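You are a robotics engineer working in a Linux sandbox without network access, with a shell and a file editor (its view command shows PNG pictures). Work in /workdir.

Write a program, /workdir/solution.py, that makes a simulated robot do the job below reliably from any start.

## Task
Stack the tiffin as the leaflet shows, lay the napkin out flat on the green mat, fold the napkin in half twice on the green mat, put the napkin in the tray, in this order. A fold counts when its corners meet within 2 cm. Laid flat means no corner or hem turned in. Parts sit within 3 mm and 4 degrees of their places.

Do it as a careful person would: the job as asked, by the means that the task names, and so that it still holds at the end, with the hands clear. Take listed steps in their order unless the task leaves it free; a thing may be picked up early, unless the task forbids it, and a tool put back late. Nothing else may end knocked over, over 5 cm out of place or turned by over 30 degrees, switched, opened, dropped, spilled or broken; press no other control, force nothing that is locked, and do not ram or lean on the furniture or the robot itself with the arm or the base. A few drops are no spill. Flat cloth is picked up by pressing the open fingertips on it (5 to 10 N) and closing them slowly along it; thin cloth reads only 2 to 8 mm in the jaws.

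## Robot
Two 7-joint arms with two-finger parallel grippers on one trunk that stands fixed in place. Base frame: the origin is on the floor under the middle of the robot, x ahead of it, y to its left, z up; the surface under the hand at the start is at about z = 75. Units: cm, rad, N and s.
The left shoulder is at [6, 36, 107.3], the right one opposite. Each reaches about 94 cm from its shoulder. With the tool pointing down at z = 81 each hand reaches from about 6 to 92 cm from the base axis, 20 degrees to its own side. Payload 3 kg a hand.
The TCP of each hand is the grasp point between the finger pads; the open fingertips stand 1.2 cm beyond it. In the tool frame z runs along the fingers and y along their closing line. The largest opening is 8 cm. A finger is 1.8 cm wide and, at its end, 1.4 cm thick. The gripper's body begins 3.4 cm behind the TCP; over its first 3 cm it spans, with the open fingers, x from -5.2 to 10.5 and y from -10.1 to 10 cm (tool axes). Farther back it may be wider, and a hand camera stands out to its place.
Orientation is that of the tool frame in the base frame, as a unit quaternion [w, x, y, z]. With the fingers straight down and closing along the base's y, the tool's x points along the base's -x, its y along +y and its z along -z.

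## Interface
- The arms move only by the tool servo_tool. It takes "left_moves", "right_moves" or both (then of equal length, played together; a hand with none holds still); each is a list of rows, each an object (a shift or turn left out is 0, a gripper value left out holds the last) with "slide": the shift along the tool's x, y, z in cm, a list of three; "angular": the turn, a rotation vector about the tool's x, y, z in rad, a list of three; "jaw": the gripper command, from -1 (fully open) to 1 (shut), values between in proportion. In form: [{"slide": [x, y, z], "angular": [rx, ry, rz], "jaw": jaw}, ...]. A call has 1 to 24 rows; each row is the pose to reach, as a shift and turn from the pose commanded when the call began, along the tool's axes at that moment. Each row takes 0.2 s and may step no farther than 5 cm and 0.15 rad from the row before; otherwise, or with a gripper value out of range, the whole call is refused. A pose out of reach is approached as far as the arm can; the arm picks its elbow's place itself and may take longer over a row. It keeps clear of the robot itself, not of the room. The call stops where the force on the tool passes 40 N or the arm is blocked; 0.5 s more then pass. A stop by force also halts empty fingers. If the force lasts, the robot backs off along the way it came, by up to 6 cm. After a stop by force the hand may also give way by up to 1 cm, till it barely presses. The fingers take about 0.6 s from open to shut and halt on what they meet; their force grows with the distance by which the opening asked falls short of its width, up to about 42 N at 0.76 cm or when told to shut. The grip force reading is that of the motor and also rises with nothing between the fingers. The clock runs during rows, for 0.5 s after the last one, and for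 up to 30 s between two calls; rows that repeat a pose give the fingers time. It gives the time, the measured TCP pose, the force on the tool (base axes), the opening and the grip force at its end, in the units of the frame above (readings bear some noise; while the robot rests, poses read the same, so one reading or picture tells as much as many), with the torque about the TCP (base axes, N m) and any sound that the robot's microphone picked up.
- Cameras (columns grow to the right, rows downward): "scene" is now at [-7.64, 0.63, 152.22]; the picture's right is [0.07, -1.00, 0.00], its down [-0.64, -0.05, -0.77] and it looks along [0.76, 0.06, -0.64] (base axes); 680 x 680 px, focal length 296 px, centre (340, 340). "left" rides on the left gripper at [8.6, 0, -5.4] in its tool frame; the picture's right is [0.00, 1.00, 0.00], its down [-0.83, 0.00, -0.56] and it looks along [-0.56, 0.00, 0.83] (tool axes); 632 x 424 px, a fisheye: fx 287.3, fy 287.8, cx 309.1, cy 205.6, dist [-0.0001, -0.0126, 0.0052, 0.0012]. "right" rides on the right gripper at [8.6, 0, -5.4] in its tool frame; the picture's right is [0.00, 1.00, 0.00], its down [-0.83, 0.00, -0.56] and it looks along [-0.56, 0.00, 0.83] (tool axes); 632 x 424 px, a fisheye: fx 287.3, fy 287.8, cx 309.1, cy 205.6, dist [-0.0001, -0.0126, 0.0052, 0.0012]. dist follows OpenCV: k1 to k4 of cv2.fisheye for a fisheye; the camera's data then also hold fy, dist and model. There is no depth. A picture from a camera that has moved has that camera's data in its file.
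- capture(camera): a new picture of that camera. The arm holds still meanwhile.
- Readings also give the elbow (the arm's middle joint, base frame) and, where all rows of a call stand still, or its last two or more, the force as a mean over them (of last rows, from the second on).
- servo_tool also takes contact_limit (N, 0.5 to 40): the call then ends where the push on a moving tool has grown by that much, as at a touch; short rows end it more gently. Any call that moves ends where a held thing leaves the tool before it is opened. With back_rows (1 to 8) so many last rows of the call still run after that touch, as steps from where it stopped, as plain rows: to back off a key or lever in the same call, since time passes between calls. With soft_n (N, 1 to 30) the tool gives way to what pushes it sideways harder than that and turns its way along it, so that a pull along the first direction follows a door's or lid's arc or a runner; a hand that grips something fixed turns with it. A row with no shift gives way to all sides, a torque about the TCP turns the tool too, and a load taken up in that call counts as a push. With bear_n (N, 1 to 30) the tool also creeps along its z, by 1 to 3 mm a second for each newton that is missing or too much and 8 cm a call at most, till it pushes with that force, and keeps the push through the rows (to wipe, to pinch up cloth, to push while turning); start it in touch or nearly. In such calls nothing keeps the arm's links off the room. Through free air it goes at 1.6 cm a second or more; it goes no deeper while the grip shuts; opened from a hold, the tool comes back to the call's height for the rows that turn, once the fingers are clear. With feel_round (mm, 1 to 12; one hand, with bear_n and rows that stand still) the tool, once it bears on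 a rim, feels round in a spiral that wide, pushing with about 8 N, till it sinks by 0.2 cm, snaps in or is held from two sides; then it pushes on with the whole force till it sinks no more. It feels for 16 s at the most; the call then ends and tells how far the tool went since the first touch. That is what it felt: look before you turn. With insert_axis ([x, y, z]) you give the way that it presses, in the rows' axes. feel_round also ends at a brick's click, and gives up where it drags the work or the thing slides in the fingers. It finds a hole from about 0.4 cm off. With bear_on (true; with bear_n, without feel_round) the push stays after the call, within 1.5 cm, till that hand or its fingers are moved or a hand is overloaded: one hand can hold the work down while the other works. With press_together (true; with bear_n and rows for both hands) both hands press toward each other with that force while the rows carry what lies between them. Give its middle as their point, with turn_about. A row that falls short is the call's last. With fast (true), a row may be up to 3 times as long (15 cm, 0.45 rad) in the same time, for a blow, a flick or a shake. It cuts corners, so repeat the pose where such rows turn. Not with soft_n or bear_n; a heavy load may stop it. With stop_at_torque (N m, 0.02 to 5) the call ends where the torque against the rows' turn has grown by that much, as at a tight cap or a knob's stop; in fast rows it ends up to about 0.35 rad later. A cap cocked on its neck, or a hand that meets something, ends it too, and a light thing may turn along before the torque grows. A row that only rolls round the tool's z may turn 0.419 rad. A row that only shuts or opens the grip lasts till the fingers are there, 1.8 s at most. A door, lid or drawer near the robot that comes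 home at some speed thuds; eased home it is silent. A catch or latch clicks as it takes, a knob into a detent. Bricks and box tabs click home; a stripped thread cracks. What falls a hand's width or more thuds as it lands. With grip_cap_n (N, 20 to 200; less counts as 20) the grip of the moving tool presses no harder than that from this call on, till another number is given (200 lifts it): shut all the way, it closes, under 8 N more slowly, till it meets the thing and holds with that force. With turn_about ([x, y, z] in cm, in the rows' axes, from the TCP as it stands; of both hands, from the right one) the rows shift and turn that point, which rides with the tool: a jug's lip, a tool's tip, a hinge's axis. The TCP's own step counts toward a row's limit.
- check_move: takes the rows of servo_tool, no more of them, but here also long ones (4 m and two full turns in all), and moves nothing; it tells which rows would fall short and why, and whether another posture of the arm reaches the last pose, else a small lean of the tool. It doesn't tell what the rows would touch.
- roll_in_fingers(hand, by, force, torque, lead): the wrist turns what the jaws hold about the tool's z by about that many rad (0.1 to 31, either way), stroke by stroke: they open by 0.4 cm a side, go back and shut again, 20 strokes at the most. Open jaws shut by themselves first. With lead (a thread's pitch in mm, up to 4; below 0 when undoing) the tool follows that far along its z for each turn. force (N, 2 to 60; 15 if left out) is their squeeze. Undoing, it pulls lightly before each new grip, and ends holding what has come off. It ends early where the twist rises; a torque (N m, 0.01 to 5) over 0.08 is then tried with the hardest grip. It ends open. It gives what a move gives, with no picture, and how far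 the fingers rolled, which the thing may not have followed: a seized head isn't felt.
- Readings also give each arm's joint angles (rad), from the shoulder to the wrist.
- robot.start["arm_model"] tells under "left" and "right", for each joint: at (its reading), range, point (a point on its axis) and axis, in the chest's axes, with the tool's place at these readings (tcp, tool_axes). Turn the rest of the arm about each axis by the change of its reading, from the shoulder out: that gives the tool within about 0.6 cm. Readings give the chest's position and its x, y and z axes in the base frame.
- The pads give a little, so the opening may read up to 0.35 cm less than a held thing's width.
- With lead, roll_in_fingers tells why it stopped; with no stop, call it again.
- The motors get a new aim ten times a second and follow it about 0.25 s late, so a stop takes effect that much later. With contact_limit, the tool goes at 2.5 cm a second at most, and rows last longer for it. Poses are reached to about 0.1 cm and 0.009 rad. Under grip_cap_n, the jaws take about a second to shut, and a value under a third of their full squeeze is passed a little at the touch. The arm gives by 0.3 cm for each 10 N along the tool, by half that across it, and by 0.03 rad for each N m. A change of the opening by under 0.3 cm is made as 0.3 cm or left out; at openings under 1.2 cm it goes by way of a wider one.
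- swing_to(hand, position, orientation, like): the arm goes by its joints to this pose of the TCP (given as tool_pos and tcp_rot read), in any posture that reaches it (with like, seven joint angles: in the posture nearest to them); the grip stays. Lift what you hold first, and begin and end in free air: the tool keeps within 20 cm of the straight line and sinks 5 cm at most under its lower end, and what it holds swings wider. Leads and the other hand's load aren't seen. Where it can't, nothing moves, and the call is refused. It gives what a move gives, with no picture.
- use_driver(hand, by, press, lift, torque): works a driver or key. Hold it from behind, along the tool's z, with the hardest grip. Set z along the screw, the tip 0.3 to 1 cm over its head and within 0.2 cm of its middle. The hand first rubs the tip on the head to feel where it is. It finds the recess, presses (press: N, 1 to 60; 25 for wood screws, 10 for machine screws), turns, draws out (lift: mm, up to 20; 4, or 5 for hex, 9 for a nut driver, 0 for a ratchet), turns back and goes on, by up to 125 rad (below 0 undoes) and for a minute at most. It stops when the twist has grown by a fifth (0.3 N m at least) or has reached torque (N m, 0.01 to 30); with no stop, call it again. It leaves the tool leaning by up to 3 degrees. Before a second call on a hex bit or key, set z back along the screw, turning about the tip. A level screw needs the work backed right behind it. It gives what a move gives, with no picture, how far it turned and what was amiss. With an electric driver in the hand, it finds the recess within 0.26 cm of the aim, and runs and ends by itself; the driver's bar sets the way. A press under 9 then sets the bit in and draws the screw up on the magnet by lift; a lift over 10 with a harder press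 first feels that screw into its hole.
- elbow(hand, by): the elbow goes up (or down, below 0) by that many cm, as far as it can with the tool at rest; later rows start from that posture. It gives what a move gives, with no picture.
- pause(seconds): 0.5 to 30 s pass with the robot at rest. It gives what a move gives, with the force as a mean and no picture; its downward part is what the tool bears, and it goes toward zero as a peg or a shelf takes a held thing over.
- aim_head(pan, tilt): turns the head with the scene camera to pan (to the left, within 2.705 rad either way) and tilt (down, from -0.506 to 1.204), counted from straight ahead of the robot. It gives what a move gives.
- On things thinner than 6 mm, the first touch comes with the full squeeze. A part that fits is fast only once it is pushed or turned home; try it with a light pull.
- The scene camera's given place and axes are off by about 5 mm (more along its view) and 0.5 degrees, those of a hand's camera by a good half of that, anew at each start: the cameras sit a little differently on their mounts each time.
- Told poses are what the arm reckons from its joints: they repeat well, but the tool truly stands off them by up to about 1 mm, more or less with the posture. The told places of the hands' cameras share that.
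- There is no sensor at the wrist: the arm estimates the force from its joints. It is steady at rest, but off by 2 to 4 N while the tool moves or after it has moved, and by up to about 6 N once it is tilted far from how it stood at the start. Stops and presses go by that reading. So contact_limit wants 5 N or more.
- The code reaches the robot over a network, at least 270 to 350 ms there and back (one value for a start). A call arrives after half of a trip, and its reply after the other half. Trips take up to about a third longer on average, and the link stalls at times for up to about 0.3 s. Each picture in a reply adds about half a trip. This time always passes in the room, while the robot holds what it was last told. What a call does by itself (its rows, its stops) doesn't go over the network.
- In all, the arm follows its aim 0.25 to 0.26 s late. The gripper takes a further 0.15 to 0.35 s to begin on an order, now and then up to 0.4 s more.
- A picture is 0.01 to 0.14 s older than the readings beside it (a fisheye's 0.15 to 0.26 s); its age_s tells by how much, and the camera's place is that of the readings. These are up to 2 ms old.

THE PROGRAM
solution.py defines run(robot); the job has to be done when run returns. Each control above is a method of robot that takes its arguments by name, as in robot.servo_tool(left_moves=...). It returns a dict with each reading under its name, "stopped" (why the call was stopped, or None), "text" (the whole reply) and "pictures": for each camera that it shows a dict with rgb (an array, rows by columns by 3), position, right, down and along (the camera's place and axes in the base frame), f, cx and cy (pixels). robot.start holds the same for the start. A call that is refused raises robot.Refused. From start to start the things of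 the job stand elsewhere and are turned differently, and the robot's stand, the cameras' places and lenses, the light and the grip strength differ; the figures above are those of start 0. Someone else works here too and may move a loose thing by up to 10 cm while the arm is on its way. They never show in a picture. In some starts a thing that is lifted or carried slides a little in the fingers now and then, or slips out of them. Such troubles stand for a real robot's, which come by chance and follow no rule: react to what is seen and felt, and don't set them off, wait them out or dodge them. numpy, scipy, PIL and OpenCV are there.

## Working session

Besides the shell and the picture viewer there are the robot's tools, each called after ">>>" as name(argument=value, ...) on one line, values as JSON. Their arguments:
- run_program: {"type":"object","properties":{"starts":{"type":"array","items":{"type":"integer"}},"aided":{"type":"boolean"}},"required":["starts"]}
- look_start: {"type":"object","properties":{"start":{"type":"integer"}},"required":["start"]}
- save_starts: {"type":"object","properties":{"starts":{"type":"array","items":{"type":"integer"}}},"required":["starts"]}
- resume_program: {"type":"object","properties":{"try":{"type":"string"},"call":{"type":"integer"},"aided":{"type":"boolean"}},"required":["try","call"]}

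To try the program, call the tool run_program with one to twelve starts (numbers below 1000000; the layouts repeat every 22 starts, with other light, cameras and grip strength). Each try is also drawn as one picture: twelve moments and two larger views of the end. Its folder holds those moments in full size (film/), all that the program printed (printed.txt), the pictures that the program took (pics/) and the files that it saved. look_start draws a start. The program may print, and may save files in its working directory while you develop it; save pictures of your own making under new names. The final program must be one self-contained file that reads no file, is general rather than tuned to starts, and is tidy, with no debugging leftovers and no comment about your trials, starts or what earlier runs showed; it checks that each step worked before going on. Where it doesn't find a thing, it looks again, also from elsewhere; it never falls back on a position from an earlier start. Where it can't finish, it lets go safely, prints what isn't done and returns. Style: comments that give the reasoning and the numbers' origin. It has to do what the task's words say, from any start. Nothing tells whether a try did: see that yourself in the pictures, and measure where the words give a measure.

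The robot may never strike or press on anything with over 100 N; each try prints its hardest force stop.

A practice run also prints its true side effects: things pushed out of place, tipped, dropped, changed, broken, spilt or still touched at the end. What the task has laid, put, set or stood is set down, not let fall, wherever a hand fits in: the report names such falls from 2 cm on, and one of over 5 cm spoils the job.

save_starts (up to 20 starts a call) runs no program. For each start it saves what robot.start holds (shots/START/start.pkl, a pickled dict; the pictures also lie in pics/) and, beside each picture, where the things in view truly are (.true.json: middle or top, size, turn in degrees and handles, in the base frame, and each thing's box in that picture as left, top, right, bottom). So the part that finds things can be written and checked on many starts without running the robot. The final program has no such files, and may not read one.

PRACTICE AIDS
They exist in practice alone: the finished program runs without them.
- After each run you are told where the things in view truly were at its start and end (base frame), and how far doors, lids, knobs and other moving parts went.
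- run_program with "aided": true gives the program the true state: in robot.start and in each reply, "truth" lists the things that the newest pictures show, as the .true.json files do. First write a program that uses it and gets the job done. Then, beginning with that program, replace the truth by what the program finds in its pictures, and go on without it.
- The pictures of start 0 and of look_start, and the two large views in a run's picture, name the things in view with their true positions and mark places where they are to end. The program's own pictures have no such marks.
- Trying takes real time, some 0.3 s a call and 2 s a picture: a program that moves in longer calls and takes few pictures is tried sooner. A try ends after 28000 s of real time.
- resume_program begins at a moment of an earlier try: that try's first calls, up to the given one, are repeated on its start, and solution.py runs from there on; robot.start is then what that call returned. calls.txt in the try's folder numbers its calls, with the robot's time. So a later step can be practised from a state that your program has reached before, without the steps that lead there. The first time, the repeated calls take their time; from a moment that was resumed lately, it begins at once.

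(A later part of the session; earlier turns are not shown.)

```bash
cd /workdir; for s in 182 184 185 188 204 207 210 214; do echo == $s; awk '/^> /{on=($2=="fold_along"||$2=="put_in_tray")} on' runs/077_start$s/log.txt | grep -v tpic | sed -e 's/ sides.*max/ max/' -e 's/  */ /g' -e 's/ open 0\.[0-9]*//' | cut -c1-150 | grep -v '^slide\|^ slid'; done
```

```text
== 182
> fold_along t419
 pic23 l t432 76.0,25.1,0.3 76.5,23.9,0.5 75.9,-3.1,0.7 75.5,-2.4,0.1 top 1.1 max 28.2
> fold_along t698
 . gather True (0.55 5.44)
 @ preiron
 pic29 l t759 75.8,25.4,0.6 75.8,24.5,0.1 74.8,23.3,1.4 75.2,23.8,1.2 top 1.6 max 2.5
 @ ironed
 pic30 l t778 75.8,25.4,0.5 75.8,24.5,0.1 74.8,23.3,1.2 75.2,23.8,1.3 top 1.7 max 2.4
hidden [76.17 25.25 75.87 24.44] shift 0.68
 pic31 l t797 75.9,25.3,0.5 75.8,24.5,0.1 74.6,23.5,1.2 75.2,23.8,1.3 top 1.3 max 2.3
quarter [62.06 24.22 64.07 10.1 76.6 11.5 75.51 24.86] [14.26 12.6 13.41 13.47] [0.54 0.22 0.03 0.16] 0.33 S 0.94 side -1.0 [-0.85 -1.47]
drag [0.95 1.16]
 pic32 l t820 76.0,25.3,0.4 75.8,24.5,0.1 75.6,24.3,1.3 75.6,24.2,1.3 top 1.6 max 1.5
quarter [62.81 24.28 64.17 10.94 76.67 11.69 75.57 24.88] [13.41 12.52 13.24 12.77] [0.06 0.23 0.22 0.08] 0.39 S 0.99 side -1.0 [-0.08 -0.77]
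spread 1.33
PASS 2 [0.74 0.41 0.19 0.39 0.05] t820
> put_in_tray t820
 pic33 r t828 76.0,25.3,0.4 75.8,24.5,0.1 75.6,24.3,1.3 75.6,24.2,1.3 top 1.6 max 1.5
 . gather True (8.0 0.32)
 @ taken
 pic34 r t849 75.5,24.8,0.4 75.4,24.2,0.1 75.0,23.3,2.0 75.0,23.3,1.8 top 3.6 max 2.2
 @ released
 pic35 r t867 62.0,-9.2,0.9 62.0,-9.5,0.4 61.6,-10.9,1.6 61.1,-10.5,1.7 top 4.3 max 1.9
 tow turn 0.25 tray ([ 58.68 -17.78] 0.06)
 pic36 r t887 62.3,-9.5,0.9 62.2,-9.8,0.4 61.4,-11.0,1.5 61.2,-10.5,1.6 top 2.5 max 1.8
hidden [] shift 0.68
 pic37 r t889 62.3,-9.5,0.9 62.2,-9.8,0.4 61.4,-11.0,1.5 61.2,-10.5,1.6 top 2.5 max 1.8
quarter [ 49. -13.18 53.32 -25.71 64.27 -22.64 62.24 -9.4 ] [13.25 11.37 13.39 13.77] [0.32 0.21 0.16 0.42] 0.56 S 0.93 side -1.0 [-0.92 -1.79]
drag [0.69 1.33]
 pic38 r t911 63.1,-8.2,0.8 62.9,-8.5,0.4 62.3,-9.8,1.7 62.0,-9.2,1.5 top 2.3 max 2.0
quarter [ 49.79 -11.88 53.43 -24.6 65.23 -21.35 62.85 -8.15] [13.23 12.24 13.41 13.58] [0.17 0.77 0.18 0.23] 0.41 S 0.93 side -1.0 [-0.75 -1.75]
spread 1.9
REJECT 3 [0.12 1.12 0.36 0.27 0.48 0.2 ] t911
 pic39 r t919 63.1,-8.2,0.8 62.9,-8.5,0.4 62.3,-9.8,1.7 62.0,-9.2,1.5 top 2.3 max 2.0
Giving up: dev time.
Not done, or not within measure: laying the napkin flat; the first fold; the second fold; laying the folded napkin in the tray.
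END 923.4
== 184
> fold_along t760
 . gather True (0.6 7.78)
 @ preiron
 pic49 l t825 75.6,-12.6,1.0 75.5,-12.5,0.1 76.3,-11.4,1.3 76.0,-12.3,0.7 top 1.5 max 1.8
 @ ironed
 pic50 r t849 75.6,-12.7,1.0 75.5,-12.5,0.1 76.4,-12.0,1.3 76.1,-12.4,0.6 top 1.6 max 1.6
hidden [ 75.84 -12.85 75.54 -11.97] shift -0.73
 pic51 r t868 75.6,-12.7,0.9 75.5,-12.5,0.1 76.4,-12.0,1.3 76.1,-12.4,0.6 top 1.5 max 1.6
quarter [ 64.4 0.9 62. -11.73 76.12 -12.58 76.38 0.7 ] [12.85 14.15 13.28 11.99] [0.22 0.44 0.55 0.2 ] 0.48 S 1.0 side 1.0 [0.18 0.72]
spread 1.08
PASS 2 [0.6 0.85 0.46 0.48 0. ] t868
> put_in_tray t868
 pic52 r t872 75.6,-12.7,0.9 75.5,-12.5,0.1 76.4,-12.0,1.3 76.1,-12.4,0.6 top 1.5 max 1.6
 . gather True (7.8 1.02)
 @ taken
 pic53 r t895 75.5,-12.4,0.9 75.5,-12.2,0.1 75.7,-11.4,1.6 75.3,-11.9,0.9 top 3.3 max 1.7
 @ released
 pic54 r t922 53.2,-31.2,1.4 51.8,-32.8,0.4 55.8,-28.9,1.0 55.2,-29.2,0.4 top 4.1 max 5.6
 tow turn 3.31 tray ([ 61.46 -33.59] 0.06)
 pic55 r t944 52.5,-31.4,1.8 51.4,-32.6,0.3 54.6,-30.1,1.1 54.3,-30.1,0.4 top 2.9 max 4.1
hidden [] shift -0.73
 pic56 r t945 52.5,-31.4,1.8 51.4,-32.6,0.3 54.6,-30.1,1.1 54.3,-30.1,0.4 top 2.9 max 4.1
quarter [ 50.54 -30.22 54.65 -43.15 66.47 -42.17 66.46 -30.23] [13.57 11.87 11.94 15.92] [2.4 0.27 0.04 0.35] 0.99 S 0.94 side 1.0 [ 4.06 -0.1 ]
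spread 4.06
REJECT 3 [0.57 2.39 1.83 0.4 1.5 0.17] t945
 pic57 r t952 52.5,-31.4,1.8 51.4,-32.6,0.3 54.6,-30.1,1.1 54.3,-30.1,0.4 top 2.9 max 4.1
Giving up: dev time.
Not done, or not within measure: laying the napkin flat; the first fold; the second fold; laying the folded napkin in the tray.
END 956.0
== 185
> fold_along t589
 . gather True (0.67 5.42)
 @ preiron
 pic27 l t656 77.9,24.4,0.1 74.4,23.2,0.1 77.0,22.3,1.8 77.5,23.2,0.9 top 1.9 max 3.7
 @ ironed
 pic28 l t675 77.9,24.4,0.1 74.4,23.2,0.1 77.1,22.4,1.6 77.5,23.2,0.9 top 2.2 max 3.7
hidden [77.71 24.6 77.41 23.41] shift 0.99
 pic29 l t695 77.9,24.4,0.1 74.4,23.2,0.1 77.2,22.4,1.7 77.5,23.4,0.9 top 2.0 max 3.7
quarter [65.43 24.33 64.63 10.8 77.15 10.2 77.47 24.33] [13.56 12.54 14.14 12.04] [0.13 0.32 0.37 0.26] 0.89 S 0.96 side -1.0 [-0.47 -1.83]
drag [0.47 1.43]
 pic30 l t718 77.8,24.7,0.1 74.4,23.2,0.1 77.6,23.5,1.8 77.5,23.9,0.7 top 1.8 max 3.7
quarter [65.35 24.27 65.08 11.38 77.27 11.16 77.58 24.28] [12.89 12.19 13.12 12.23] [0.13 0.03 0.28 0.17] 0.32 S 1.0 side -1.0 [-0.11 -0.66]
spread 1.23
PASS 2 [0.68 0.66 0.23 0.32 0. ] t718
> put_in_tray t718
 pic31 r t726 77.8,24.7,0.1 74.4,23.2,0.1 77.6,23.5,1.8 77.5,23.9,0.7 top 1.8 max 3.7
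 . gather True (7.96 0.34)
 @ taken
 pic32 r t747 77.4,24.5,0.1 74.1,23.0,0.1 77.1,22.5,2.0 77.3,23.2,0.5 top 3.6 max 3.6
 @ released
 pic33 r t776 57.3,-13.4,0.9 56.6,-13.7,0.4 58.9,-15.1,2.1 57.9,-14.4,1.3 top 3.7 max 3.2
 tow turn 1.1 tray ([ 60.39 -21.15] -0.16)
 pic34 r t797 56.0,-13.7,0.8 55.4,-14.1,0.4 57.7,-15.4,2.2 56.7,-14.8,1.3 top 2.4 max 3.2
hidden [] shift 0.99
 pic35 r t800 56.0,-13.7,0.8 55.4,-14.1,0.4 57.7,-15.4,2.2 56.7,-14.8,1.3 top 2.4 max 3.2
quarter [ 55.5 -13.71 51.37 -26.44 63.15 -31.25 68.8 -19.97] [13.38 12.72 12.61 14.7 ] [0.67 0.64 0.1 0.68] 0.18 S 0.93 side -1.0 [ 1.89 -1.84]
drag [-1.07 1.05]
 pic36 r t821 54.9,-12.8,0.6 54.2,-13.1,0.4 56.5,-14.4,2.0 55.5,-13.8,1.2 top 2.3 max 3.1
quarter [ 54.4 -12.93 50.34 -25.51 62.57 -30.23 67.93 -18.62] [13.22 13.11 12.78 14.68] [0.58 0.73 0.3 0.67] 0.22 S 0.94 side -1.0 [ 1.84 -1.63]
spread 2.45
REJECT 3 [-0.22 1.44 1.05 0.08 0.45 0.17] t821
 pic37 r t829 54.9,-12.8,0.6 54.2,-13.1,0.4 56.5,-14.4,2.0 55.5,-13.8,1.2 top 2.3 max 3.1
Giving up: dev time.
Not done, or not within measure: laying the napkin flat; the first fold; the second fold; laying the folded napkin in the tray.
END 833.5
== 188
> fold_along t501
 . gather True (0.68 5.42)
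 @ preiron
 pic24 l t566 75.6,25.3,0.8 75.6,24.8,0.7 75.1,23.8,1.8 74.8,25.0,1.3 top 1.8 max 1.9
 @ ironed
 pic25 l t584 75.7,25.3,0.8 75.6,24.8,0.6 75.0,24.0,1.5 74.8,24.9,1.3 top 1.5 max 1.6
hidden [76.15 25.05 75.85 24.19] shift 0.71
 pic26 l t604 75.6,25.3,0.8 75.6,24.8,0.6 75.0,24.0,1.6 74.8,24.9,1.4 top 1.6 max 1.6
quarter [62.38 24.31 63.34 11.35 75.84 11.7 75.56 24.93] [13. 12.5 13.24 13.19] [0.2 0.28 0.07 0.04] 0.29 S 1.0 side -1.0 [-0.75 -0.91]
drag [1.04 0.7 ]
 pic27 l t625 76.2,25.6,0.5 75.7,24.8,0.2 76.1,24.5,1.5 75.7,25.4,1.1 top 1.5 max 1.5
quarter [63.45 24.6 63.83 11.89 76.26 11.91 76.04 25.28] [12.72 12.43 13.37 12.6 ] [0.18 0.17 0.41 0.16] 0.77 S 1.0 side -1.0 [ 0.04 -0.83]
spread 1.1
PASS 2 [0.61 0.48 0.34 0.77 0. ] t625
> put_in_tray t625
 pic28 r t634 76.2,25.6,0.5 75.7,24.8,0.2 76.1,24.5,1.5 75.7,25.4,1.1 top 1.5 max 1.5
 . gather True (8.0 0.34)
 @ taken
 pic29 r t654 75.2,25.4,1.0 75.2,24.7,0.7 75.2,24.0,2.1 74.8,25.1,1.4 top 3.7 max 1.8
 @ released
 pic30 r t677 63.2,-12.5,1.2 63.2,-12.6,1.1 62.5,-13.6,1.8 62.2,-13.2,1.6 top 3.4 max 1.4
 tow turn 0.13 tray ([ 57.99 -19.74] -0.13)
 pic31 r t694 62.8,-12.6,1.2 62.9,-12.7,1.1 62.3,-13.7,1.7 61.9,-13.4,1.6 top 1.8 max 1.3
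hidden [] shift 0.71
 pic32 r t696 62.8,-12.6,1.2 62.9,-12.7,1.1 62.3,-13.7,1.7 61.9,-13.4,1.6 top 1.8 max 1.3
quarter [ 49.92 -17.15 55.38 -29.61 66.53 -25.47 62.85 -12.62] [13.61 11.89 13.37 13.71] [0.45 0.38 0.04 0.16] 0.46 S 1.0 side -1.0 [-0.53 -1.13]
spread 1.25
PASS 3 [0.66 0.73 0.44 0.4 0.28 0. ] t696
All done.
END 700.9
== 204
> fold_along t738
 . gather True (0.8 5.4)
 @ preiron
 pic30 l t802 76.3,25.0,0.5 76.5,25.0,0.6 75.9,24.9,0.6 75.6,23.0,2.0 top 2.0 max 2.6
 @ ironed
 pic31 l t820 76.3,25.0,0.5 76.5,25.0,0.7 76.0,24.9,0.6 75.7,23.1,1.9 top 1.9 max 2.4
hidden [76.62 24.83 76.32 24.56] shift 0.22
 pic32 l t839 76.3,25.0,0.5 76.5,25.0,0.6 76.0,24.9,0.6 75.6,23.1,2.0 top 2.0 max 2.5
quarter [62.81 24.57 63.73 11.21 76.62 11.43 75.99 24.58] [13.4 12.89 13.17 13.18] [0.93 0.25 0.09 0.04] 0.36 S 0.96 side -1.0 [ 0.3 -1.35]
drag [0.02 1.42]
 pic33 l t861 76.3,25.0,0.2 76.5,25.5,0.4 76.1,25.6,0.4 75.5,24.3,2.2 top 2.2 max 2.4
quarter [62.91 24.4 63.82 11.58 76.64 11.95 76.02 25.23] [12.85 12.82 13.29 13.14] [0.42 0.1 0.12 0.11] 0.23 S 1.0 side -1.0 [ 0.16 -0.65]
spread 0.73
PASS 2 [0.4 0.19 0.35 0.23 0. ] t861
> put_in_tray t861
 pic34 r t869 76.3,25.0,0.2 76.5,25.5,0.4 76.1,25.6,0.4 75.5,24.3,2.2 top 2.2 max 2.4
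 !! 880.7 ['stopped in row 2 (right hand): the force on the tool passed its limit at 40 N (the readings are from after the stop); the commanded pose i
 !! 883.6 ['stopped in row 1 (right hand): the force on the tool passed its limit at 40 N (the readings are from after the stop); the commanded pose i
 . gather True (8.0 0.44)
 @ taken
 pic35 r t898 76.2,24.9,0.6 76.2,25.3,0.8 75.9,25.2,1.0 75.3,23.8,2.3 top 3.3 max 2.3
 @ released
 pic36 r t921 60.5,-8.0,0.7 60.1,-8.0,0.7 60.3,-8.5,0.7 60.6,-10.1,2.4 top 3.7 max 2.7
 tow turn 0.29 tray ([ 58.74 -17.64] 0.05)
 pic37 r t940 60.9,-8.7,0.7 60.5,-8.7,0.7 60.8,-9.2,0.8 62.1,-11.4,2.3 top 2.7 max 3.5
hidden [] shift 0.22
 pic38 r t942 60.9,-8.7,0.7 60.5,-8.7,0.7 60.8,-9.2,0.8 62.1,-11.4,2.3 top 2.7 max 3.5
quarter [ 53.4 -15.02 56.16 -27.36 68.48 -21.14 60.66 -8.41] [12.64 13.8 14.94 9.82] [0.16 1.02 0.26 0.49] 0.81 S 0.88 side -1.0 [ 1.94 -2.25]
drag [-0.98 1.14]
 pic39 r t963 60.2,-7.8,0.5 59.9,-7.8,0.5 60.0,-8.0,0.7 61.2,-10.2,2.3 top 2.5 max 3.3
quarter [ 52.67 -13.95 55.66 -26.45 67.98 -19.67 59.81 -7.43] [12.84 14.05 14.72 9.67] [0.09 1.04 0.26 0.73] 0.7 S 0.93 side -1.0 [ 1.94 -2.07]
spread 2.84
REJECT 3 [0.41 1.67 1.07 1.19 0.65 0.2 ] t963
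 pic40 r t971 60.2,-7.8,0.5 59.9,-7.8,0.5 60.0,-8.0,0.7 61.2,-10.2,2.3 top 2.5 max 3.3
Giving up: dev time.
Not done, or not within measure: laying the napkin flat; the first fold; the second fold; laying the folded napkin in the tray.
END 975.4
== 207
> fold_along t382
 . gather True (0.42 5.38)
 @ preiron
 pic22 l t441 75.8,25.1,0.1 75.9,24.5,0.8 76.0,23.8,1.9 77.0,21.8,1.3 top 1.9 max 3.7
 @ ironed
 pic23 l t460 75.8,25.1,0.1 75.9,24.5,0.7 76.0,24.1,1.6 77.0,21.9,1.3 top 1.9 max 3.6
hidden [76.38 24.56 76.08 24.82] shift -0.22
 pic24 l t480 75.8,25.1,0.1 75.9,24.5,0.7 76.0,24.0,1.7 76.9,21.8,1.4 top 2.1 max 3.7
quarter [63.29 24.08 63.28 11.28 75.95 10.36 76.97 24.7 ] [12.8 12.7 14.38 13.69] [0.12 0.04 0.09 1.11] 0.43 S 0.93 side -1.0 [ 0.02 -2.44]
drag [-0.31 1.47]
 pic25 l t502 75.8,25.1,0.1 75.9,24.8,0.5 75.7,25.0,1.6 76.7,23.2,1.4 top 1.9 max 2.5
quarter [63.27 24.29 63.27 11.5 76.13 11.5 76.63 25.23] [12.79 12.85 13.74 13.39] [0.04 0.18 0.13 0.81] 0.52 S 1.0 side -1.0 [ 0.12 -1.53]
spread 1.54
PASS 2 [0.85 0.53 0.68 0.52 0. ] t502
> put_in_tray t502
 pic26 r t511 75.8,25.1,0.1 75.9,24.8,0.5 75.7,25.0,1.6 76.7,23.2,1.4 top 1.9 max 2.5
 !! 523.2 ['stopped in row 2 (right hand): the force on the tool passed its limit at 40 N (the readings are from after the stop); the commanded pose i
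 !! 526.5 ['stopped in row 1 (right hand): the force on the tool passed its limit at 40 N (the readings are from after the stop); the commanded pose i
 !! 530.5 ['stopped in row 3 (right hand): the force on the tool passed its limit at 40 N (the readings are from after the stop); the commanded pose i
 !! 535.8 ['stopped in row 4 (right hand): the force on the tool passed its limit at 40 N (the readings are from after the stop); the commanded pose i
 !! 541.0 ['stopped in row 6 (right hand): the force on the tool passed its limit at 40 N (the readings are from after the stop); the commanded pose i
 . gather True (8.0 0.38)
 @ taken
 pic27 r t555 75.6,24.9,0.1 75.5,24.4,0.8 75.5,24.4,1.8 76.4,22.6,1.3 top 3.5 max 2.7
 @ released
 pic28 r t575 57.4,-12.7,0.4 57.7,-13.4,0.9 57.6,-13.7,1.9 59.9,-13.5,1.6 top 3.4 max 2.9
 tow turn 1.11 tray ([ 60.38 -21.16] -0.15)
 pic29 r t595 57.7,-12.8,0.4 57.9,-13.4,0.8 57.9,-13.6,1.8 60.2,-13.4,1.6 top 2.1 max 2.8
hidden [] shift -0.22
 pic30 r t598 57.7,-12.8,0.4 57.9,-13.4,0.8 57.9,-13.6,1.8 60.2,-13.4,1.6 top 2.1 max 2.8
quarter [ 57.94 -12.27 53.53 -24.87 64.3 -30.45 70.97 -19. ] [13.35 12.14 13.25 14.66] [0.89 0.13 0.42 0.34] 0.43 S 0.96 side -1.0 [ 1.82 -0.76]
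drag [-1.39 0.58]
 pic31 r t620 56.2,-12.3,0.4 56.5,-12.9,0.8 56.4,-13.1,1.8 58.8,-12.8,1.6 top 2.0 max 2.9
quarter [ 56.58 -11.74 52.23 -24.47 63.31 -29.88 69.55 -18.22] [13.46 12.34 13.23 14.5 ] [0.97 0.22 0.55 0.2 ] 0.33 S 0.97 side -1.0 [ 1.75 -0.76]
spread 1.91
REJECT 3 [-0.46 1.12 0.94 0.24 0.61 0.08] t620
 pic32 r t628 56.2,-12.3,0.4 56.5,-12.9,0.8 56.4,-13.1,1.8 58.8,-12.8,1.6 top 2.0 max 2.9
Giving up: dev time.
Not done, or not within measure: laying the napkin flat; the first fold; the second fold; laying the folded napkin in the tray.
END 632.2
== 210
> fold_along t796
 . gather True (0.26 5.42)
 @ preiron
 pic29 l t855 73.7,24.7,0.4 76.3,24.7,1.1 75.9,24.7,0.1 75.3,22.9,1.1 top 2.0 max 2.7
 @ ironed
 pic30 l t873 73.7,24.8,0.4 76.3,24.7,1.1 75.9,24.7,0.1 75.8,23.0,1.1 top 2.3 max 2.9
hidden [76.82 24.58 76.52 24.6 ] shift -0.01
 pic31 l t892 73.7,24.8,0.3 76.3,24.7,1.1 75.9,24.7,0.1 75.8,23.1,1.2 top 2.2 max 2.8
quarter [62.86 24.29 63.89 11.12 76.79 10.73 76.16 24.48] [13.22 12.9 13.77 13.3 ] [0.28 0.52 0.32 0.11] 0.37 S 0.7 side -1.0 [-0.5 -1.56]
drag [0.69 1.33]
 pic32 l t915 74.0,25.7,0.3 76.6,25.7,1.1 75.9,24.7,0.1 76.4,24.1,1.3 top 3.1 max 3.1
quarter [63.14 24.38 64.81 11.48 77.21 11.7 76.44 25.45] [13.01 12.4 13.77 13.34] [0.14 0.09 0.13 0.06] 0.52 S 0.79 side -1.0 [ 0.02 -1.34]
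spread 1.34
REJECT 2 [0.75 0.56 0.11 0.52 1.39] t915
> put_in_tray t915
 pic33 r t924 74.0,25.7,0.3 76.6,25.7,1.1 75.9,24.7,0.1 76.4,24.1,1.3 top 3.1 max 3.1
 !! 937.5 ['stopped in row 9 (right hand): the force on the tool passed its limit at 40 N (the readings are from after the stop); the commanded pose i
 !! 940.5 ['stopped in row 1 (right hand): the force on the tool passed its limit at 40 N (the readings are from after the stop); the commanded pose i
 . gather True (7.97 0.27)
 @ taken
 pic34 r t952 73.6,25.3,0.5 75.8,25.3,1.8 75.8,24.7,0.1 76.1,23.3,1.6 top 3.3 max 3.4
 @ released
 pic35 r t970 60.7,-12.5,0.7 62.9,-12.0,1.8 62.8,-11.8,0.4 63.2,-14.2,1.6 top 3.3 max 3.2
 tow turn 0.07 tray ([ 58.02 -19.76] -0.13)
 pic36 r t988 60.5,-12.2,0.6 63.1,-12.0,1.7 62.9,-11.9,0.4 62.0,-14.1,1.4 top 2.5 max 2.8
hidden [] shift -0.01
 pic37 r t990 60.5,-12.2,0.6 63.1,-12.0,1.7 62.9,-11.9,0.4 62.0,-14.1,1.4 top 2.5 max 2.8
quarter [ 50.67 -13. 50.17 -25.75 62.69 -25.96 63.43 -11.81] [12.75 12.52 14.17 12.82] [0.14 0.85 0.07 0.36] 0.77 S 0.96 side -1.0 [-1.18 -2.31]
drag [0.68 1.34]
 pic38 r t1012 61.2,-11.0,0.6 63.8,-10.8,1.7 63.6,-10.6,0.4 62.7,-12.8,1.5 top 2.5 max 2.8
quarter [ 51.35 -11.89 51.07 -24.75 63.5 -24.75 64.12 -10.55] [12.87 12.43 14.22 12.84] [0.02 0.68 0.01 0.24] 0.86 S 0.94 side -1.0 [-1.15 -2.26]
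spread 2.54
REJECT 3 [0.67 1.49 0.76 0.2 0.43 0.18] t1012
 pic39 r t1020 61.2,-11.0,0.6 63.8,-10.8,1.7 63.6,-10.6,0.4 62.7,-12.8,1.5 top 2.5 max 2.8
Giving up: dev time.
Not done, or not within measure: laying the napkin flat; the first fold; the second fold; laying the folded napkin in the tray.
END 1024.8
== 214
> fold_along t521
 . gather True (0.59 5.38)
 @ preiron
 pic26 l t580 76.2,25.3,0.1 75.8,25.2,0.1 76.5,24.2,1.7 75.8,25.2,0.8 top 2.3 max 2.0
 @ ironed
 pic27 l t598 76.2,25.3,0.1 75.8,25.2,0.1 76.6,24.5,1.3 76.2,25.3,0.5 top 1.8 max 1.6
hidden [76.69 25.41 76.39 25.07] shift 0.28
 pic28 l t618 76.2,25.3,0.1 75.8,25.2,0.1 76.6,24.4,1.3 76.2,25.2,0.6 top 1.8 max 1.6
quarter [62.85 24.06 64.8 11.49 76.85 11.88 76.35 25.28] [12.72 12.06 13.41 13.56] [0.02 0.09 0.12 0.51] 0.51 S 0.98 side -1.0 [ 0.06 -1.01]
drag [0.06 0.98]
 pic29 l t639 76.2,25.4,0.1 75.8,25.2,0.1 76.5,24.9,1.4 76.3,25.4,0.5 top 1.7 max 1.5
quarter [62.63 24.12 64.82 11.46 77. 12.18 76.12 25.39] [12.84 12.2 13.24 13.55] [0.17 0.18 0.14 0.34] 0.48 S 0.99 side -1.0 [ 0.21 -0.61]
spread 0.73
PASS 2 [0.4 0.65 0.29 0.48 0.05] t639
> put_in_tray t639
 pic30 r t648 76.2,25.4,0.1 75.8,25.2,0.1 76.5,24.9,1.4 76.3,25.4,0.5 top 1.7 max 1.5
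 . gather True (8.01 0.84)
 @ taken
 pic31 r t679 76.0,25.1,0.1 75.7,24.9,0.0 76.1,24.3,1.1 75.7,24.8,0.3 top 3.8 max 1.3
 @ released
 pic32 r t698 66.4,-12.8,0.4 66.5,-13.0,0.4 66.0,-13.8,1.9 65.6,-13.5,1.2 top 3.9 max 1.8
 tow turn 0.07 tray ([ 60.77 -19.44] -0.1)
 pic33 r t716 66.2,-12.9,0.4 66.4,-13.0,0.4 66.1,-13.9,2.2 65.7,-13.5,1.4 top 2.3 max 2.1
hidden [] shift 0.28
 pic34 r t718 66.2,-12.9,0.4 66.4,-13.0,0.4 66.1,-13.9,2.2 65.7,-13.5,1.4 top 2.3 max 2.1
quarter [ 53.99 -15.11 54.95 -28.36 68.59 -26.06 65.97 -12.93] [13.29 13.83 13.39 12.18] [0.05 0.71 0.23 0.28] 0.76 S 0.98 side -1.0 [-2.91 -1.62]
spread 3.33
REJECT 3 [0.08 1.96 0.52 0.29 0.44 0.06] t718
 pic35 r t726 66.2,-12.9,0.4 66.4,-13.0,0.4 66.1,-13.9,2.2 65.7,-13.5,1.4 top 2.3 max 2.1
Giving up: dev time.
Not done, or not within measure: laying the napkin flat; the first fold; the second fold; laying the folded napkin in the tray.
END 730.8
```

```bash
cd /workdir; cat src/f_sight.py
```

```text
# ---------------------------------------------------------------- seeing the napkin and the tray

NAPKIN = 27.2       # its side, measured lying flat
PITCH = 2.92        # nine pale stripes, 0.9 wide, run each way this far apart
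MARGINS = (1.45, 2.4)       # from the outer stripes' middles to the hems
TRAY = 21.0         # the tray's side, with walls 0.6 thick and 2.8 high round a floor 0.5 thick
TRAY_RIM, TRAY_FLOOR = TABLE + 2.8, TABLE + 0.5


def redness(rgb):
    """About 0.45 on the napkin's checks, and near 0 or below on steel, wood, food and the mat in any light."""
    r, g, b = np.moveaxis(rgb + 6.0, -1, 0)
    return (r - g) / (r + g) - (g - b) / (g + b)


def disc(radius):
    return cv2.getStructuringElement(cv2.MORPH_ELLIPSE, (2 * round(radius) + 1,) * 2)


def edge_in_lane(border, through, out, width=0.9):
    """The farthest point along `out` that the border reaches within a lane through the given point."""
    offsets = border - through
    aside = np.abs(offsets @ across(out))
    return through + out * (offsets[aside <= max(width, aside.min())] @ out).max()


Tip = collections.namedtuple('Tip', 'place out likeness')


class Sight:
    """The napkin's outline as a picture shows it from above."""

    def __init__(self, picture, centre, z=MAT + 0.15):
        self.plan = plan = Plan(centre, 32.0, 0.125)
        seen = picture.sees(plan.at(z))
        self.red = cv2.GaussianBlur(redness(picture.colours(plan.at(z))) * seen, (0, 0), 0.8)
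        checks = self.red[self.red > 0.15]
        level = 0.45 * np.percentile(checks, 75) if len(checks) > 300 else 1.0
        # The pale stripes between the checks are 0.9 wide.
        mask = cv2.morphologyEx((self.red > level).astype(np.uint8), cv2.MORPH_OPEN, disc(1))
        mask = cv2.morphologyEx(mask, cv2.MORPH_CLOSE, disc(1.0 / plan.cell))
        self.border, self.area = plan.outline(mask)
        self.found = self.area > 40
        if self.found:
            self.centre = self.border.mean(0)
            self.whole = plan.read(cv2.erode(seen.astype(np.uint8), disc(4), borderValue=0), self.border).min() > 0.5

    def tips(self):
        """The points that stick out of the outline, as Tip(place, outward direction, likeness to a true corner)."""
        if not self.found:
            return []
        steps = np.linalg.norm(np.diff(self.border, axis=0), axis=1)
        run = np.r_[0.0, np.cumsum(steps)]
        ring = np.stack([np.interp(np.arange(0, run[-1], 0.2), run, xy) for xy in self.border.T], 1)
        chords = [np.roll(ring, shift, 0) - ring for shift in (-17, 17)]       # 3.4 cm to either side
        bend = np.array([(bearing(behind) - bearing(ahead)) % (2 * PI) for ahead, behind in zip(*chords)])
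        tips = []
        for k in np.flatnonzero((bend == ndimage.minimum_filter1d(bend, 21, mode='wrap')) & (bend < 2.4)):
            edges = [np.roll(ring, -k, 0)[way * np.arange(4, 20)] for way in (1, -1)]
            ways = np.array([unit(edge[8:].mean(0) - edge[:8].mean(0)) for edge in edges])
            likeness = 0.0
            if abs(ways[0] @ ways[1]) < 0.6:
                vertex = np.linalg.solve([across(way) for way in ways],
                                         [across(way) @ edge.mean(0) for way, edge in zip(ways, edges)])
                likeness = self.likeness(vertex, ways) if dist(vertex, ring[k]) < 1.2 else 0.0
            tips.append(Tip(ring[k], -unit(chords[0][k] / np.linalg.norm(chords[0][k]) + unit(chords[1][k])), likeness))
        return tips

    def likeness(self, vertex, ways):
        """How well the checks between two edges match those at a corner (a correlation).

        The stripes are 0.9 wide and 2.92 apart, and the first is centred 1.45 or 2.4 inside a hem.
        A fold's edge seldom runs along the stripes, and more seldom at such a distance.
        """
        steps = np.arange(0.4, 4.6, 0.2)
        patch = self.plan.read(self.red, vertex + steps[:, None, None] * ways[0] + steps[:, None] * ways[1])
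        bands = [np.clip(2.5 * np.abs(nearest_turn(steps - first, 0, 2.92)) - 0.6, 0, 1)
                 for first in (1.25, 1.45, 1.65, 2.2, 2.4, 2.6)]
        return max(np.corrcoef(patch.ravel(), np.outer(a, b).ravel())[0, 1] for a in bands for b in bands)


def quadratic(xy):
    x, y = np.moveaxis(xy / 14.0, -1, 0)
    return np.stack([np.ones_like(x), x, y, x * x, x * y, y * y], -1)


class Weave:
    """Reads from the stripes where each point of the cloth on top lies.

    Its coordinates run along the stripes, about as `axes` point, and have pale stripes at whole pitches.
    """

    def __init__(self, sight, axes=np.eye(2)):
        self.origin, self.border, self.plan = sight.centre, sight.border, sight.plan
        self.inside = cv2.fillPoly(np.zeros(sight.red.shape, np.uint8),
                                   [np.round((sight.border - sight.plan.origin) / sight.plan.cell)[:, ::-1].astype(np.int32)], 1)
        depth = (cv2.distanceTransform(self.inside, cv2.DIST_L2, 5) * sight.plan.cell)[::2, ::2]
        xy, red, cell = sight.plan.xy[::2, ::2] - self.origin, sight.red[::2, ::2], 2 * sight.plan.cell
        body = depth > 0.4
        pale = (red[body].mean() - red) * body
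        spectrum = np.abs(np.fft.fft2(pale * depth, (512, 512)))
        waves = np.stack(np.meshgrid(*[2 * PI * np.fft.fftfreq(512, cell)] * 2, indexing='ij'), -1)
        spectrum[np.abs(np.linalg.norm(waves, axis=-1) * PITCH / (2 * PI) - 1) > 0.15] = 0
        first = waves.reshape(-1, 2)[spectrum.argmax()]
        second = waves.reshape(-1, 2)[(spectrum * (np.abs(waves @ first) < 0.5 * first @ first)).argmax()]
        self.points, self.model, self.follows = xy[body], np.zeros((6, 2)), True
        for k, wave in enumerate(sorted((first, second), key=lambda wave: -abs(wave @ axes[0]))):
            wave = wave * np.sign(wave @ axes[k])
            beat = ndimage.gaussian_filter(pale * np.exp(-1j * xy @ wave), 1.5 / cell)[body]
            phase, miss = self.follow(self.points, beat)
            phase[1:3] += wave * 14.0
            self.model[:, k] = phase * PITCH / (2 * PI)
            self.follows &= np.abs(miss) < 0.7
        self.fit = self.follows.mean()

    @staticmethod
    def follow(points, beat):
        """The stripes' phase as a quadratic, grown from the middle outwards; and what it misses by."""
        terms, radius = quadratic(points), np.linalg.norm(points, axis=1)
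        model = np.r_[np.angle(beat[radius < 3].sum()), np.zeros(5)]
        stiffness = np.diag([0, 0.01, 0.01, 0.3, 0.3, 0.3]) * np.abs(beat).mean() * 50
        for reach in np.repeat([4, 6, 8, 10, 12, 15, 20], 3):
            miss = np.angle(beat * np.exp(-1j * terms @ model))
            weights = np.abs(beat) * np.exp(-(miss / 0.7) ** 2) * (radius < reach)
            model += np.linalg.solve(terms.T * weights @ terms + stiffness + 1e-9 * np.eye(6), terms.T @ (weights * miss) - stiffness @ model)
        return model, miss

    def at(self, xy):
        return quadratic(np.asarray(xy) - self.origin) @ self.model

    def place(self, uv):
        back = np.linalg.lstsq(quadratic(quadratic(self.points) @ self.model), self.points, rcond=None)[0]
        return self.origin + quadratic(np.asarray(uv, float)) @ back

    def count_from(self, stripes, xy, uv):
        """Makes the coordinates those of the whole napkin, with pale stripes at `stripes` and about `uv` at xy."""
        self.model[0] += stripes + PITCH * np.round((uv - stripes - self.at(xy)) / PITCH)
        return self


class Square(Weave):
    """Where the hems of a mostly open napkin would lie with nothing turned in. Coordinates count from its middle.

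    Side 0 faces the robot, then come the right, the far and the left side; side k runs from corner k to k + 1.
    """

    RING = np.array([(-1, 1), (-1, -1), (1, -1), (1, 1)]) * NAPKIN / 2

    def __init__(self, sight):
        super().__init__(sight)
        # Where the stripes break off short of the outline, that is a flap's fold and no hem.
        trust = 0.3 + self.follows[spatial.cKDTree(self.points).query(self.border - self.origin)[1]] \
            + 0.2 * (self.border[:, 0] < self.origin[0])
        self.stripes = np.array([-self.first_hem(run, trust) - NAPKIN / 2 for run in self.at(self.border).T])
        self.model[0] += self.stripes
        self.excess = np.abs(self.at(self.border)).max() - NAPKIN / 2
        self.corners = self.place(self.RING)
        self.centre = self.corners.mean(0)
        # How far the far hem lies to the left of the near one.
        self.shear = (0.5 * np.array([-1, -1, 1, 1]) @ self.corners) @ unit(np.array([1, -1, -1, 1]) @ self.corners)
        self.hems = np.concatenate([self.on_side(k, np.arange(14)[:, None] / 14) for k in range(4)])
        self.feet = self.border[np.linalg.norm(self.hems[:, None] - self.border, axis=-1).argmin(1)]
        self.gaps = np.linalg.norm(self.hems - self.feet, axis=1) * (self.plan.read(self.inside, self.hems) < 0.5)
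        # Below 1 it lies flat: corners that merely curl up fall short by 1.2 at most, wavy hems by 1.5.
        self.roughness = max(self.gaps[::14].max() / 1.2, self.gaps.max() / 1.5, self.excess / 1.0, (1 - self.fit) / 0.12)

    @staticmethod
    def first_hem(run, weights):
        """Of the places that the stripes allow for the hems, that which most of the outline keeps to."""
        def merit(low):
            beyond = np.abs(run - low - NAPKIN / 2) - NAPKIN / 2
            return weights @ (np.exp(-(beyond / 0.45) ** 2) - 2.0 * (beyond > 0.8))

        return max((PITCH * n - margin for n in range(-9, 1) for margin in MARGINS), key=merit)

    def on_side(self, k, share):
        return self.place(self.RING[k] + (self.RING[(k + 1) % 4] - self.RING[k]) * share)


class Quad:
    """Four straight sides fitted to an outline.

    Side 0 faces the robot, then come the right, the far and the left side; side k runs from corner k to k + 1.
    """

    def __init__(self, border):
        self.border = border
        centre, turn, size = bounding_box(border)
        self.out, reach = [], []
        for k in range(4):
            out = heading(turn + PI + k * PI / 2)
            lanes = np.linspace(-0.35, 0.35, 15) * size[(k + 1) % 2]
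            edge = np.array([edge_in_lane(border, centre + across(out) * lane, out, 0.3) for lane in lanes])
            slopes = [(b - a) @ out / ((b - a) @ across(out)) for a, b in itertools.combinations(edge, 2)]
            self.out.append(unit(out - across(out) * np.clip(np.median(slopes), -0.4, 0.4)))
            reach.append(np.median(edge @ self.out[k]))
        self.corners = np.array([np.linalg.solve([self.out[k - 1], self.out[k]], [reach[k - 1], reach[k]])
                                 for k in range(4)])
        self.centre = self.corners.mean(0)
        self.lengths = np.linalg.norm(np.roll(self.corners, -1, 0) - self.corners, axis=1)
        self.gaps = np.linalg.norm(border - self.corners[:, None], axis=-1).min(1)      # corners turned in
        self.excess = (border @ np.transpose(self.out) - reach).max()                   # flaps sticking out

    def on_side(self, k, share):
        return self.corners[k] + (self.corners[(k + 1) % 4] - self.corners[k]) * share


class Strip(Quad):
    """The napkin folded once, with its far half on top."""

    def __init__(self, sight, stripes):
        super().__init__(sight.border)
        top = Weave(sight).count_from(stripes, self.centre, np.array([NAPKIN / 4, 0.0]))
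        self.fit, self.tips = top.fit, top.place(Square.RING[2:])       # the top's right and left corner
        # The lower half shows beyond the top's hem at one end: this is how much more at the right than at the left.
        ends = [edge_in_lane(self.border, self.on_side(k, share), self.out[k], 0.5) for k, share in ((1, 0.72), (3, 0.28))]
        self.overhang = -top.at(ends)[:, 1].sum()


class Quarter(Quad):
    """The napkin folded twice, by its left (side 1) or its right half (side -1), and then turned by `turn`.

    Its top layer is a quarter that lay near the robot, upside down; its corners meet at the far edge.
    """

    def __init__(self, sight, stripes, side, turn=0.0):
        super().__init__(sight.border)
        self.folded_corner, *_, self.open_corner = sorted(self.corners, key=lambda corner: corner @ heading(turn - side * PI / 4))
        # The folds are round, so the outline's corner there is about 0.9 from the napkin's middle lines.
        top = Weave(sight, -np.array([heading(turn), across(heading(turn))]))
        top.count_from(stripes, self.folded_corner, np.array([-0.8, side]))
        self.fit, self.tip = top.fit, top.place(Square.RING[int(side < 0)])


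def find_tray(picture, centre):
    """(middle, turn) of the tray, the one large orange-brown square on the table; or None."""
    plan = Plan(centre, 32.0, 0.2)
    rgb = cv2.GaussianBlur(picture.colours(plan.at(TRAY_RIM)), (0, 0), 1.0) + 6.0
    wood = (rgb[..., 0] > 1.4 * rgb[..., 2]) & (rgb[..., 0] > 1.1 * rgb[..., 1]) & (redness(rgb) < 0.15)
    border, area = plan.outline(ndimage.binary_opening(wood & picture.sees(plan.at(TRAY_RIM)), iterations=2))
    if area < 100:
        return None
    middle, turn, size = bounding_box(border)
    return (middle, turn) if np.abs(size - TRAY).max() < 1.8 else None
```

```bash
cd /workdir; cat z.py dev/z.py 2>/dev/null | head -50; cat dev/off.py | head -40; cat dev/ed.py; grep -n "^mat" runs/077_start214/log.txt | cut -c1-300; ls runs/077_start214/pics | tail -4; for s in 184 199; do grep -v tpic runs/077_start$s/log.txt | sed '/^mat/q' | cut -c1-160; done
```

```text
# usage: z.py RUN cols half px start:pic ...   (circles: where the true corners appear)
import sys; sys.path.insert(0,'/workdir/dev')
from off import *
ims=[]
for a in sys.argv[5:]:
    s,ns=a.split(':')
    for n in ns.split(','):
        P,C=shot('%s_start%s'%(sys.argv[1],s),int(n)); S=Sight(P,C[:,:2].mean(0))
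        ims.append(zoom(P,C,S.centre if S.found else C[:,:2].mean(0),float(sys.argv[3]),float(sys.argv[4]),s+':'+n))
sheet('/workdir/v/a.png',ims,int(sys.argv[2]))
"""offline helpers: load the program's parts and saved pictures"""
import glob, json, sys, os
_src = ''.join(open(f).read() for f in sorted(glob.glob('/workdir/src/*.py')))
exec(compile(_src, 'src', 'exec'))
np.set_printoptions(suppress=True, linewidth=200, precision=2)
def load(path, opening=8.0, mount=np.zeros(6)):
    path = path.replace('.png', '')
    d = json.load(open(path + '.json'))
    for k in ('position', 'right', 'down', 'along', 'dist'): d[k] = np.array(d[k], float)
    d['rgb'] = cv2.imread(path + '.png')[:, :, ::-1].copy()
    C = np.array([d['right'], d['down'], d['along']]).T
    c, s = math.cos(CAMERA_TILT), math.sin(CAMERA_TILT)
    L = np.array([[0, 1, 0], [-c, 0, -s], [-s, 0, c]]).T
    R = C @ L.T
    q = Rotation.from_matrix(R).as_quat()
    p = pose_from(d['position'] - R @ CAMERA, [q[3], *q[:3]], 0)
    P = Picture(d, p, opening, mount); P.path = path
    return P
def things(start):
    o = {}
    for f in ('scene', 'left', 'right'):
        for t in json.load(open(f'/workdir/shots/{start % 22}/pics/000_{f}.true.json'))['things']:
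            o[t['name']] = np.array(t.get('centre', t.get('top')), float)
    return o
def pics(run, hand=None):
    return [f for f in sorted(glob.glob(f'/workdir/runs/{run}/pics/*_{hand or "*t"}.png')) if not os.path.basename(f).startswith('000')]
def sheet(out, ims, cols):
    h = max(i.shape[0] for i in ims); w = max(i.shape[1] for i in ims)
    W = np.zeros((h * ((len(ims) + cols - 1) // cols), w * cols, 3), np.uint8)
    for k, i in enumerate(ims): W[k // cols * h:k // cols * h + i.shape[0], k % cols * w:k % cols * w + i.shape[1]] = np.clip(i, 0, 255)
    cv2.imwrite(out, W[:, :, ::-1])
import re
def cal(run):
    L=[load(f) for f in pics(run,'left')[:5]]; R=[load(f) for f in pics(run,'right')[:4]]
    return calibrate({'left':L[1:],'right':R},rough_mat(L[0]))
def truths(run):
    """picture path -> {name: (centre, tilt)} from the log"""
    lines=[l for l in open(f'/workdir/runs/{run}/log.txt') if l.startswith('  pic')]
    return {f:{m[0].strip():(np.array(eval(m[1])),float(m[2])) for m in re.findall(r'([a-z ]+) (\[[^\]]*\]) (\d+)\|',l[6:])} for f,l in zip(pics(run),lines)}
def draw(S, pic, label='', box=None, px=7, marks=()):
def sub(f, a, b):
    f = '/workdir/' + f
    s = open(f).read(); assert s.count(a) == 1, (f, a, s.count(a)); open(f, 'w').write(s.replace(a, b))
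def block(f, start, end, text):
    f = '/workdir/' + f
    s = open(f).read(); a = s.index(start); b = s.index(end, a + 1) if end else len(s)
    open(f, 'w').write(s[:a] + text + s[b:])
G, H, F, D = 'src/g_cloth.py', 'src/h_napkin.py', 'src/f_sight.py', 'src/d_cell.py'
14:mat [66.5  12.54  0.   32.39 34.94] mounts [[(-0.021), (-0.0474), (-0.0666), (0.0031), (0.0014), (-0.0042)], [(-0.0207), (0.2016), (0.1393), (0.0009), (0.0061), (-0.0005)]]
319_right.json
319_right.png
322_right.json
322_right.png
> look_round left True [58.14 26.91] 0.02 0 {'dal tin': ([71.4 , 27.95]), 'stew tin': ([71.25, 40.05]), 'rice tin': ([56.45, 41.6 ]), 'lid': ([85.7, 38. ])}
   set_in True high 0.37
> put_on rice tin True t100 [58.14 26.91]
   set_in True high -0.07
> put_on dal tin True t135 [58.14 26.91]
   !! 151.2 ['stopped in row 7 (left hand): the held thing left the tool; the commanded pose is now the measured one'] (66.66 41.06 93.39) (56.21 -65.91 102.2)
> put_on stew tin False t154 [58.14 26.91]
> look_round left True [58.3  26.92] -0.01 2 {'stew tin': ([71.45, 40.65]), 'lid': ([85.7, 38. ])}
   !! 184.1 ['stopped in row 4 (left hand): the held thing left the tool; the commanded pose is now the measured one'] (66.83 41.01 85.98) (56.23 -65.9 102.21)
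> put_on stew tin False t188 [58.3  26.92]
> look_round left True [58.25 26.95] 0.01 2 {'stew tin': ([71.55, 40.6 ]), 'lid': ([85.65, 38.  ])}
   !! 217.2 ['heard: thud', 'stopped in row 8 (left hand): the held thing left the tool; the commanded pose is now the measured one'] (66.97 40.91 95.07) (56.21
> put_on stew tin False t220 [58.25 26.95]
> look_round left True [58.26 26.95] -0.02 2 {'stew tin': ([70.25, 41.7 ]), 'lid': ([85.7, 38. ])}
   set_in True high 0.01
> put_on stew tin True t267 [58.26 26.95]
   set_in True high 0.03
> put_on lid True t292 [58.26 26.95]
> press_home True t303
mat [66.55  2.5   0.   32.35 34.91] mounts [[(-0.0871), (0.0804), (-0.1458), (-0.0011), (0.0032), (-0.0045)], [(-0.1308), (0.1568), (-0.2066), (0.001), (0.0022)
> look_round left True [58.1  17.04] 0.01 0 {'dal tin': ([71.85, 16.89]), 'stew tin': ([69.95, 31.49]), 'rice tin': ([45.35, 27.44]), 'lid': ([84.25, 28.34])}
   set_in True high 0.02
> put_on rice tin True t102 [58.1  17.04]
   set_in True high 0.03
> put_on dal tin True t136 [58.1  17.04]
   set_in True high -0.02
> put_on stew tin True t165 [58.1  17.04]
   set_in True high -0.03
> put_on lid True t190 [58.1  17.04]
> press_home True t200
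mat [66.6  -7.46 -0.   32.37 34.83] mounts [[(-0.0535), (0.2898), (0.2266), (0.0047), (0.0006), (-0.0031)], [(0.0425), (0.1333), (0.0129), (0.0003), (0.005), (0
```

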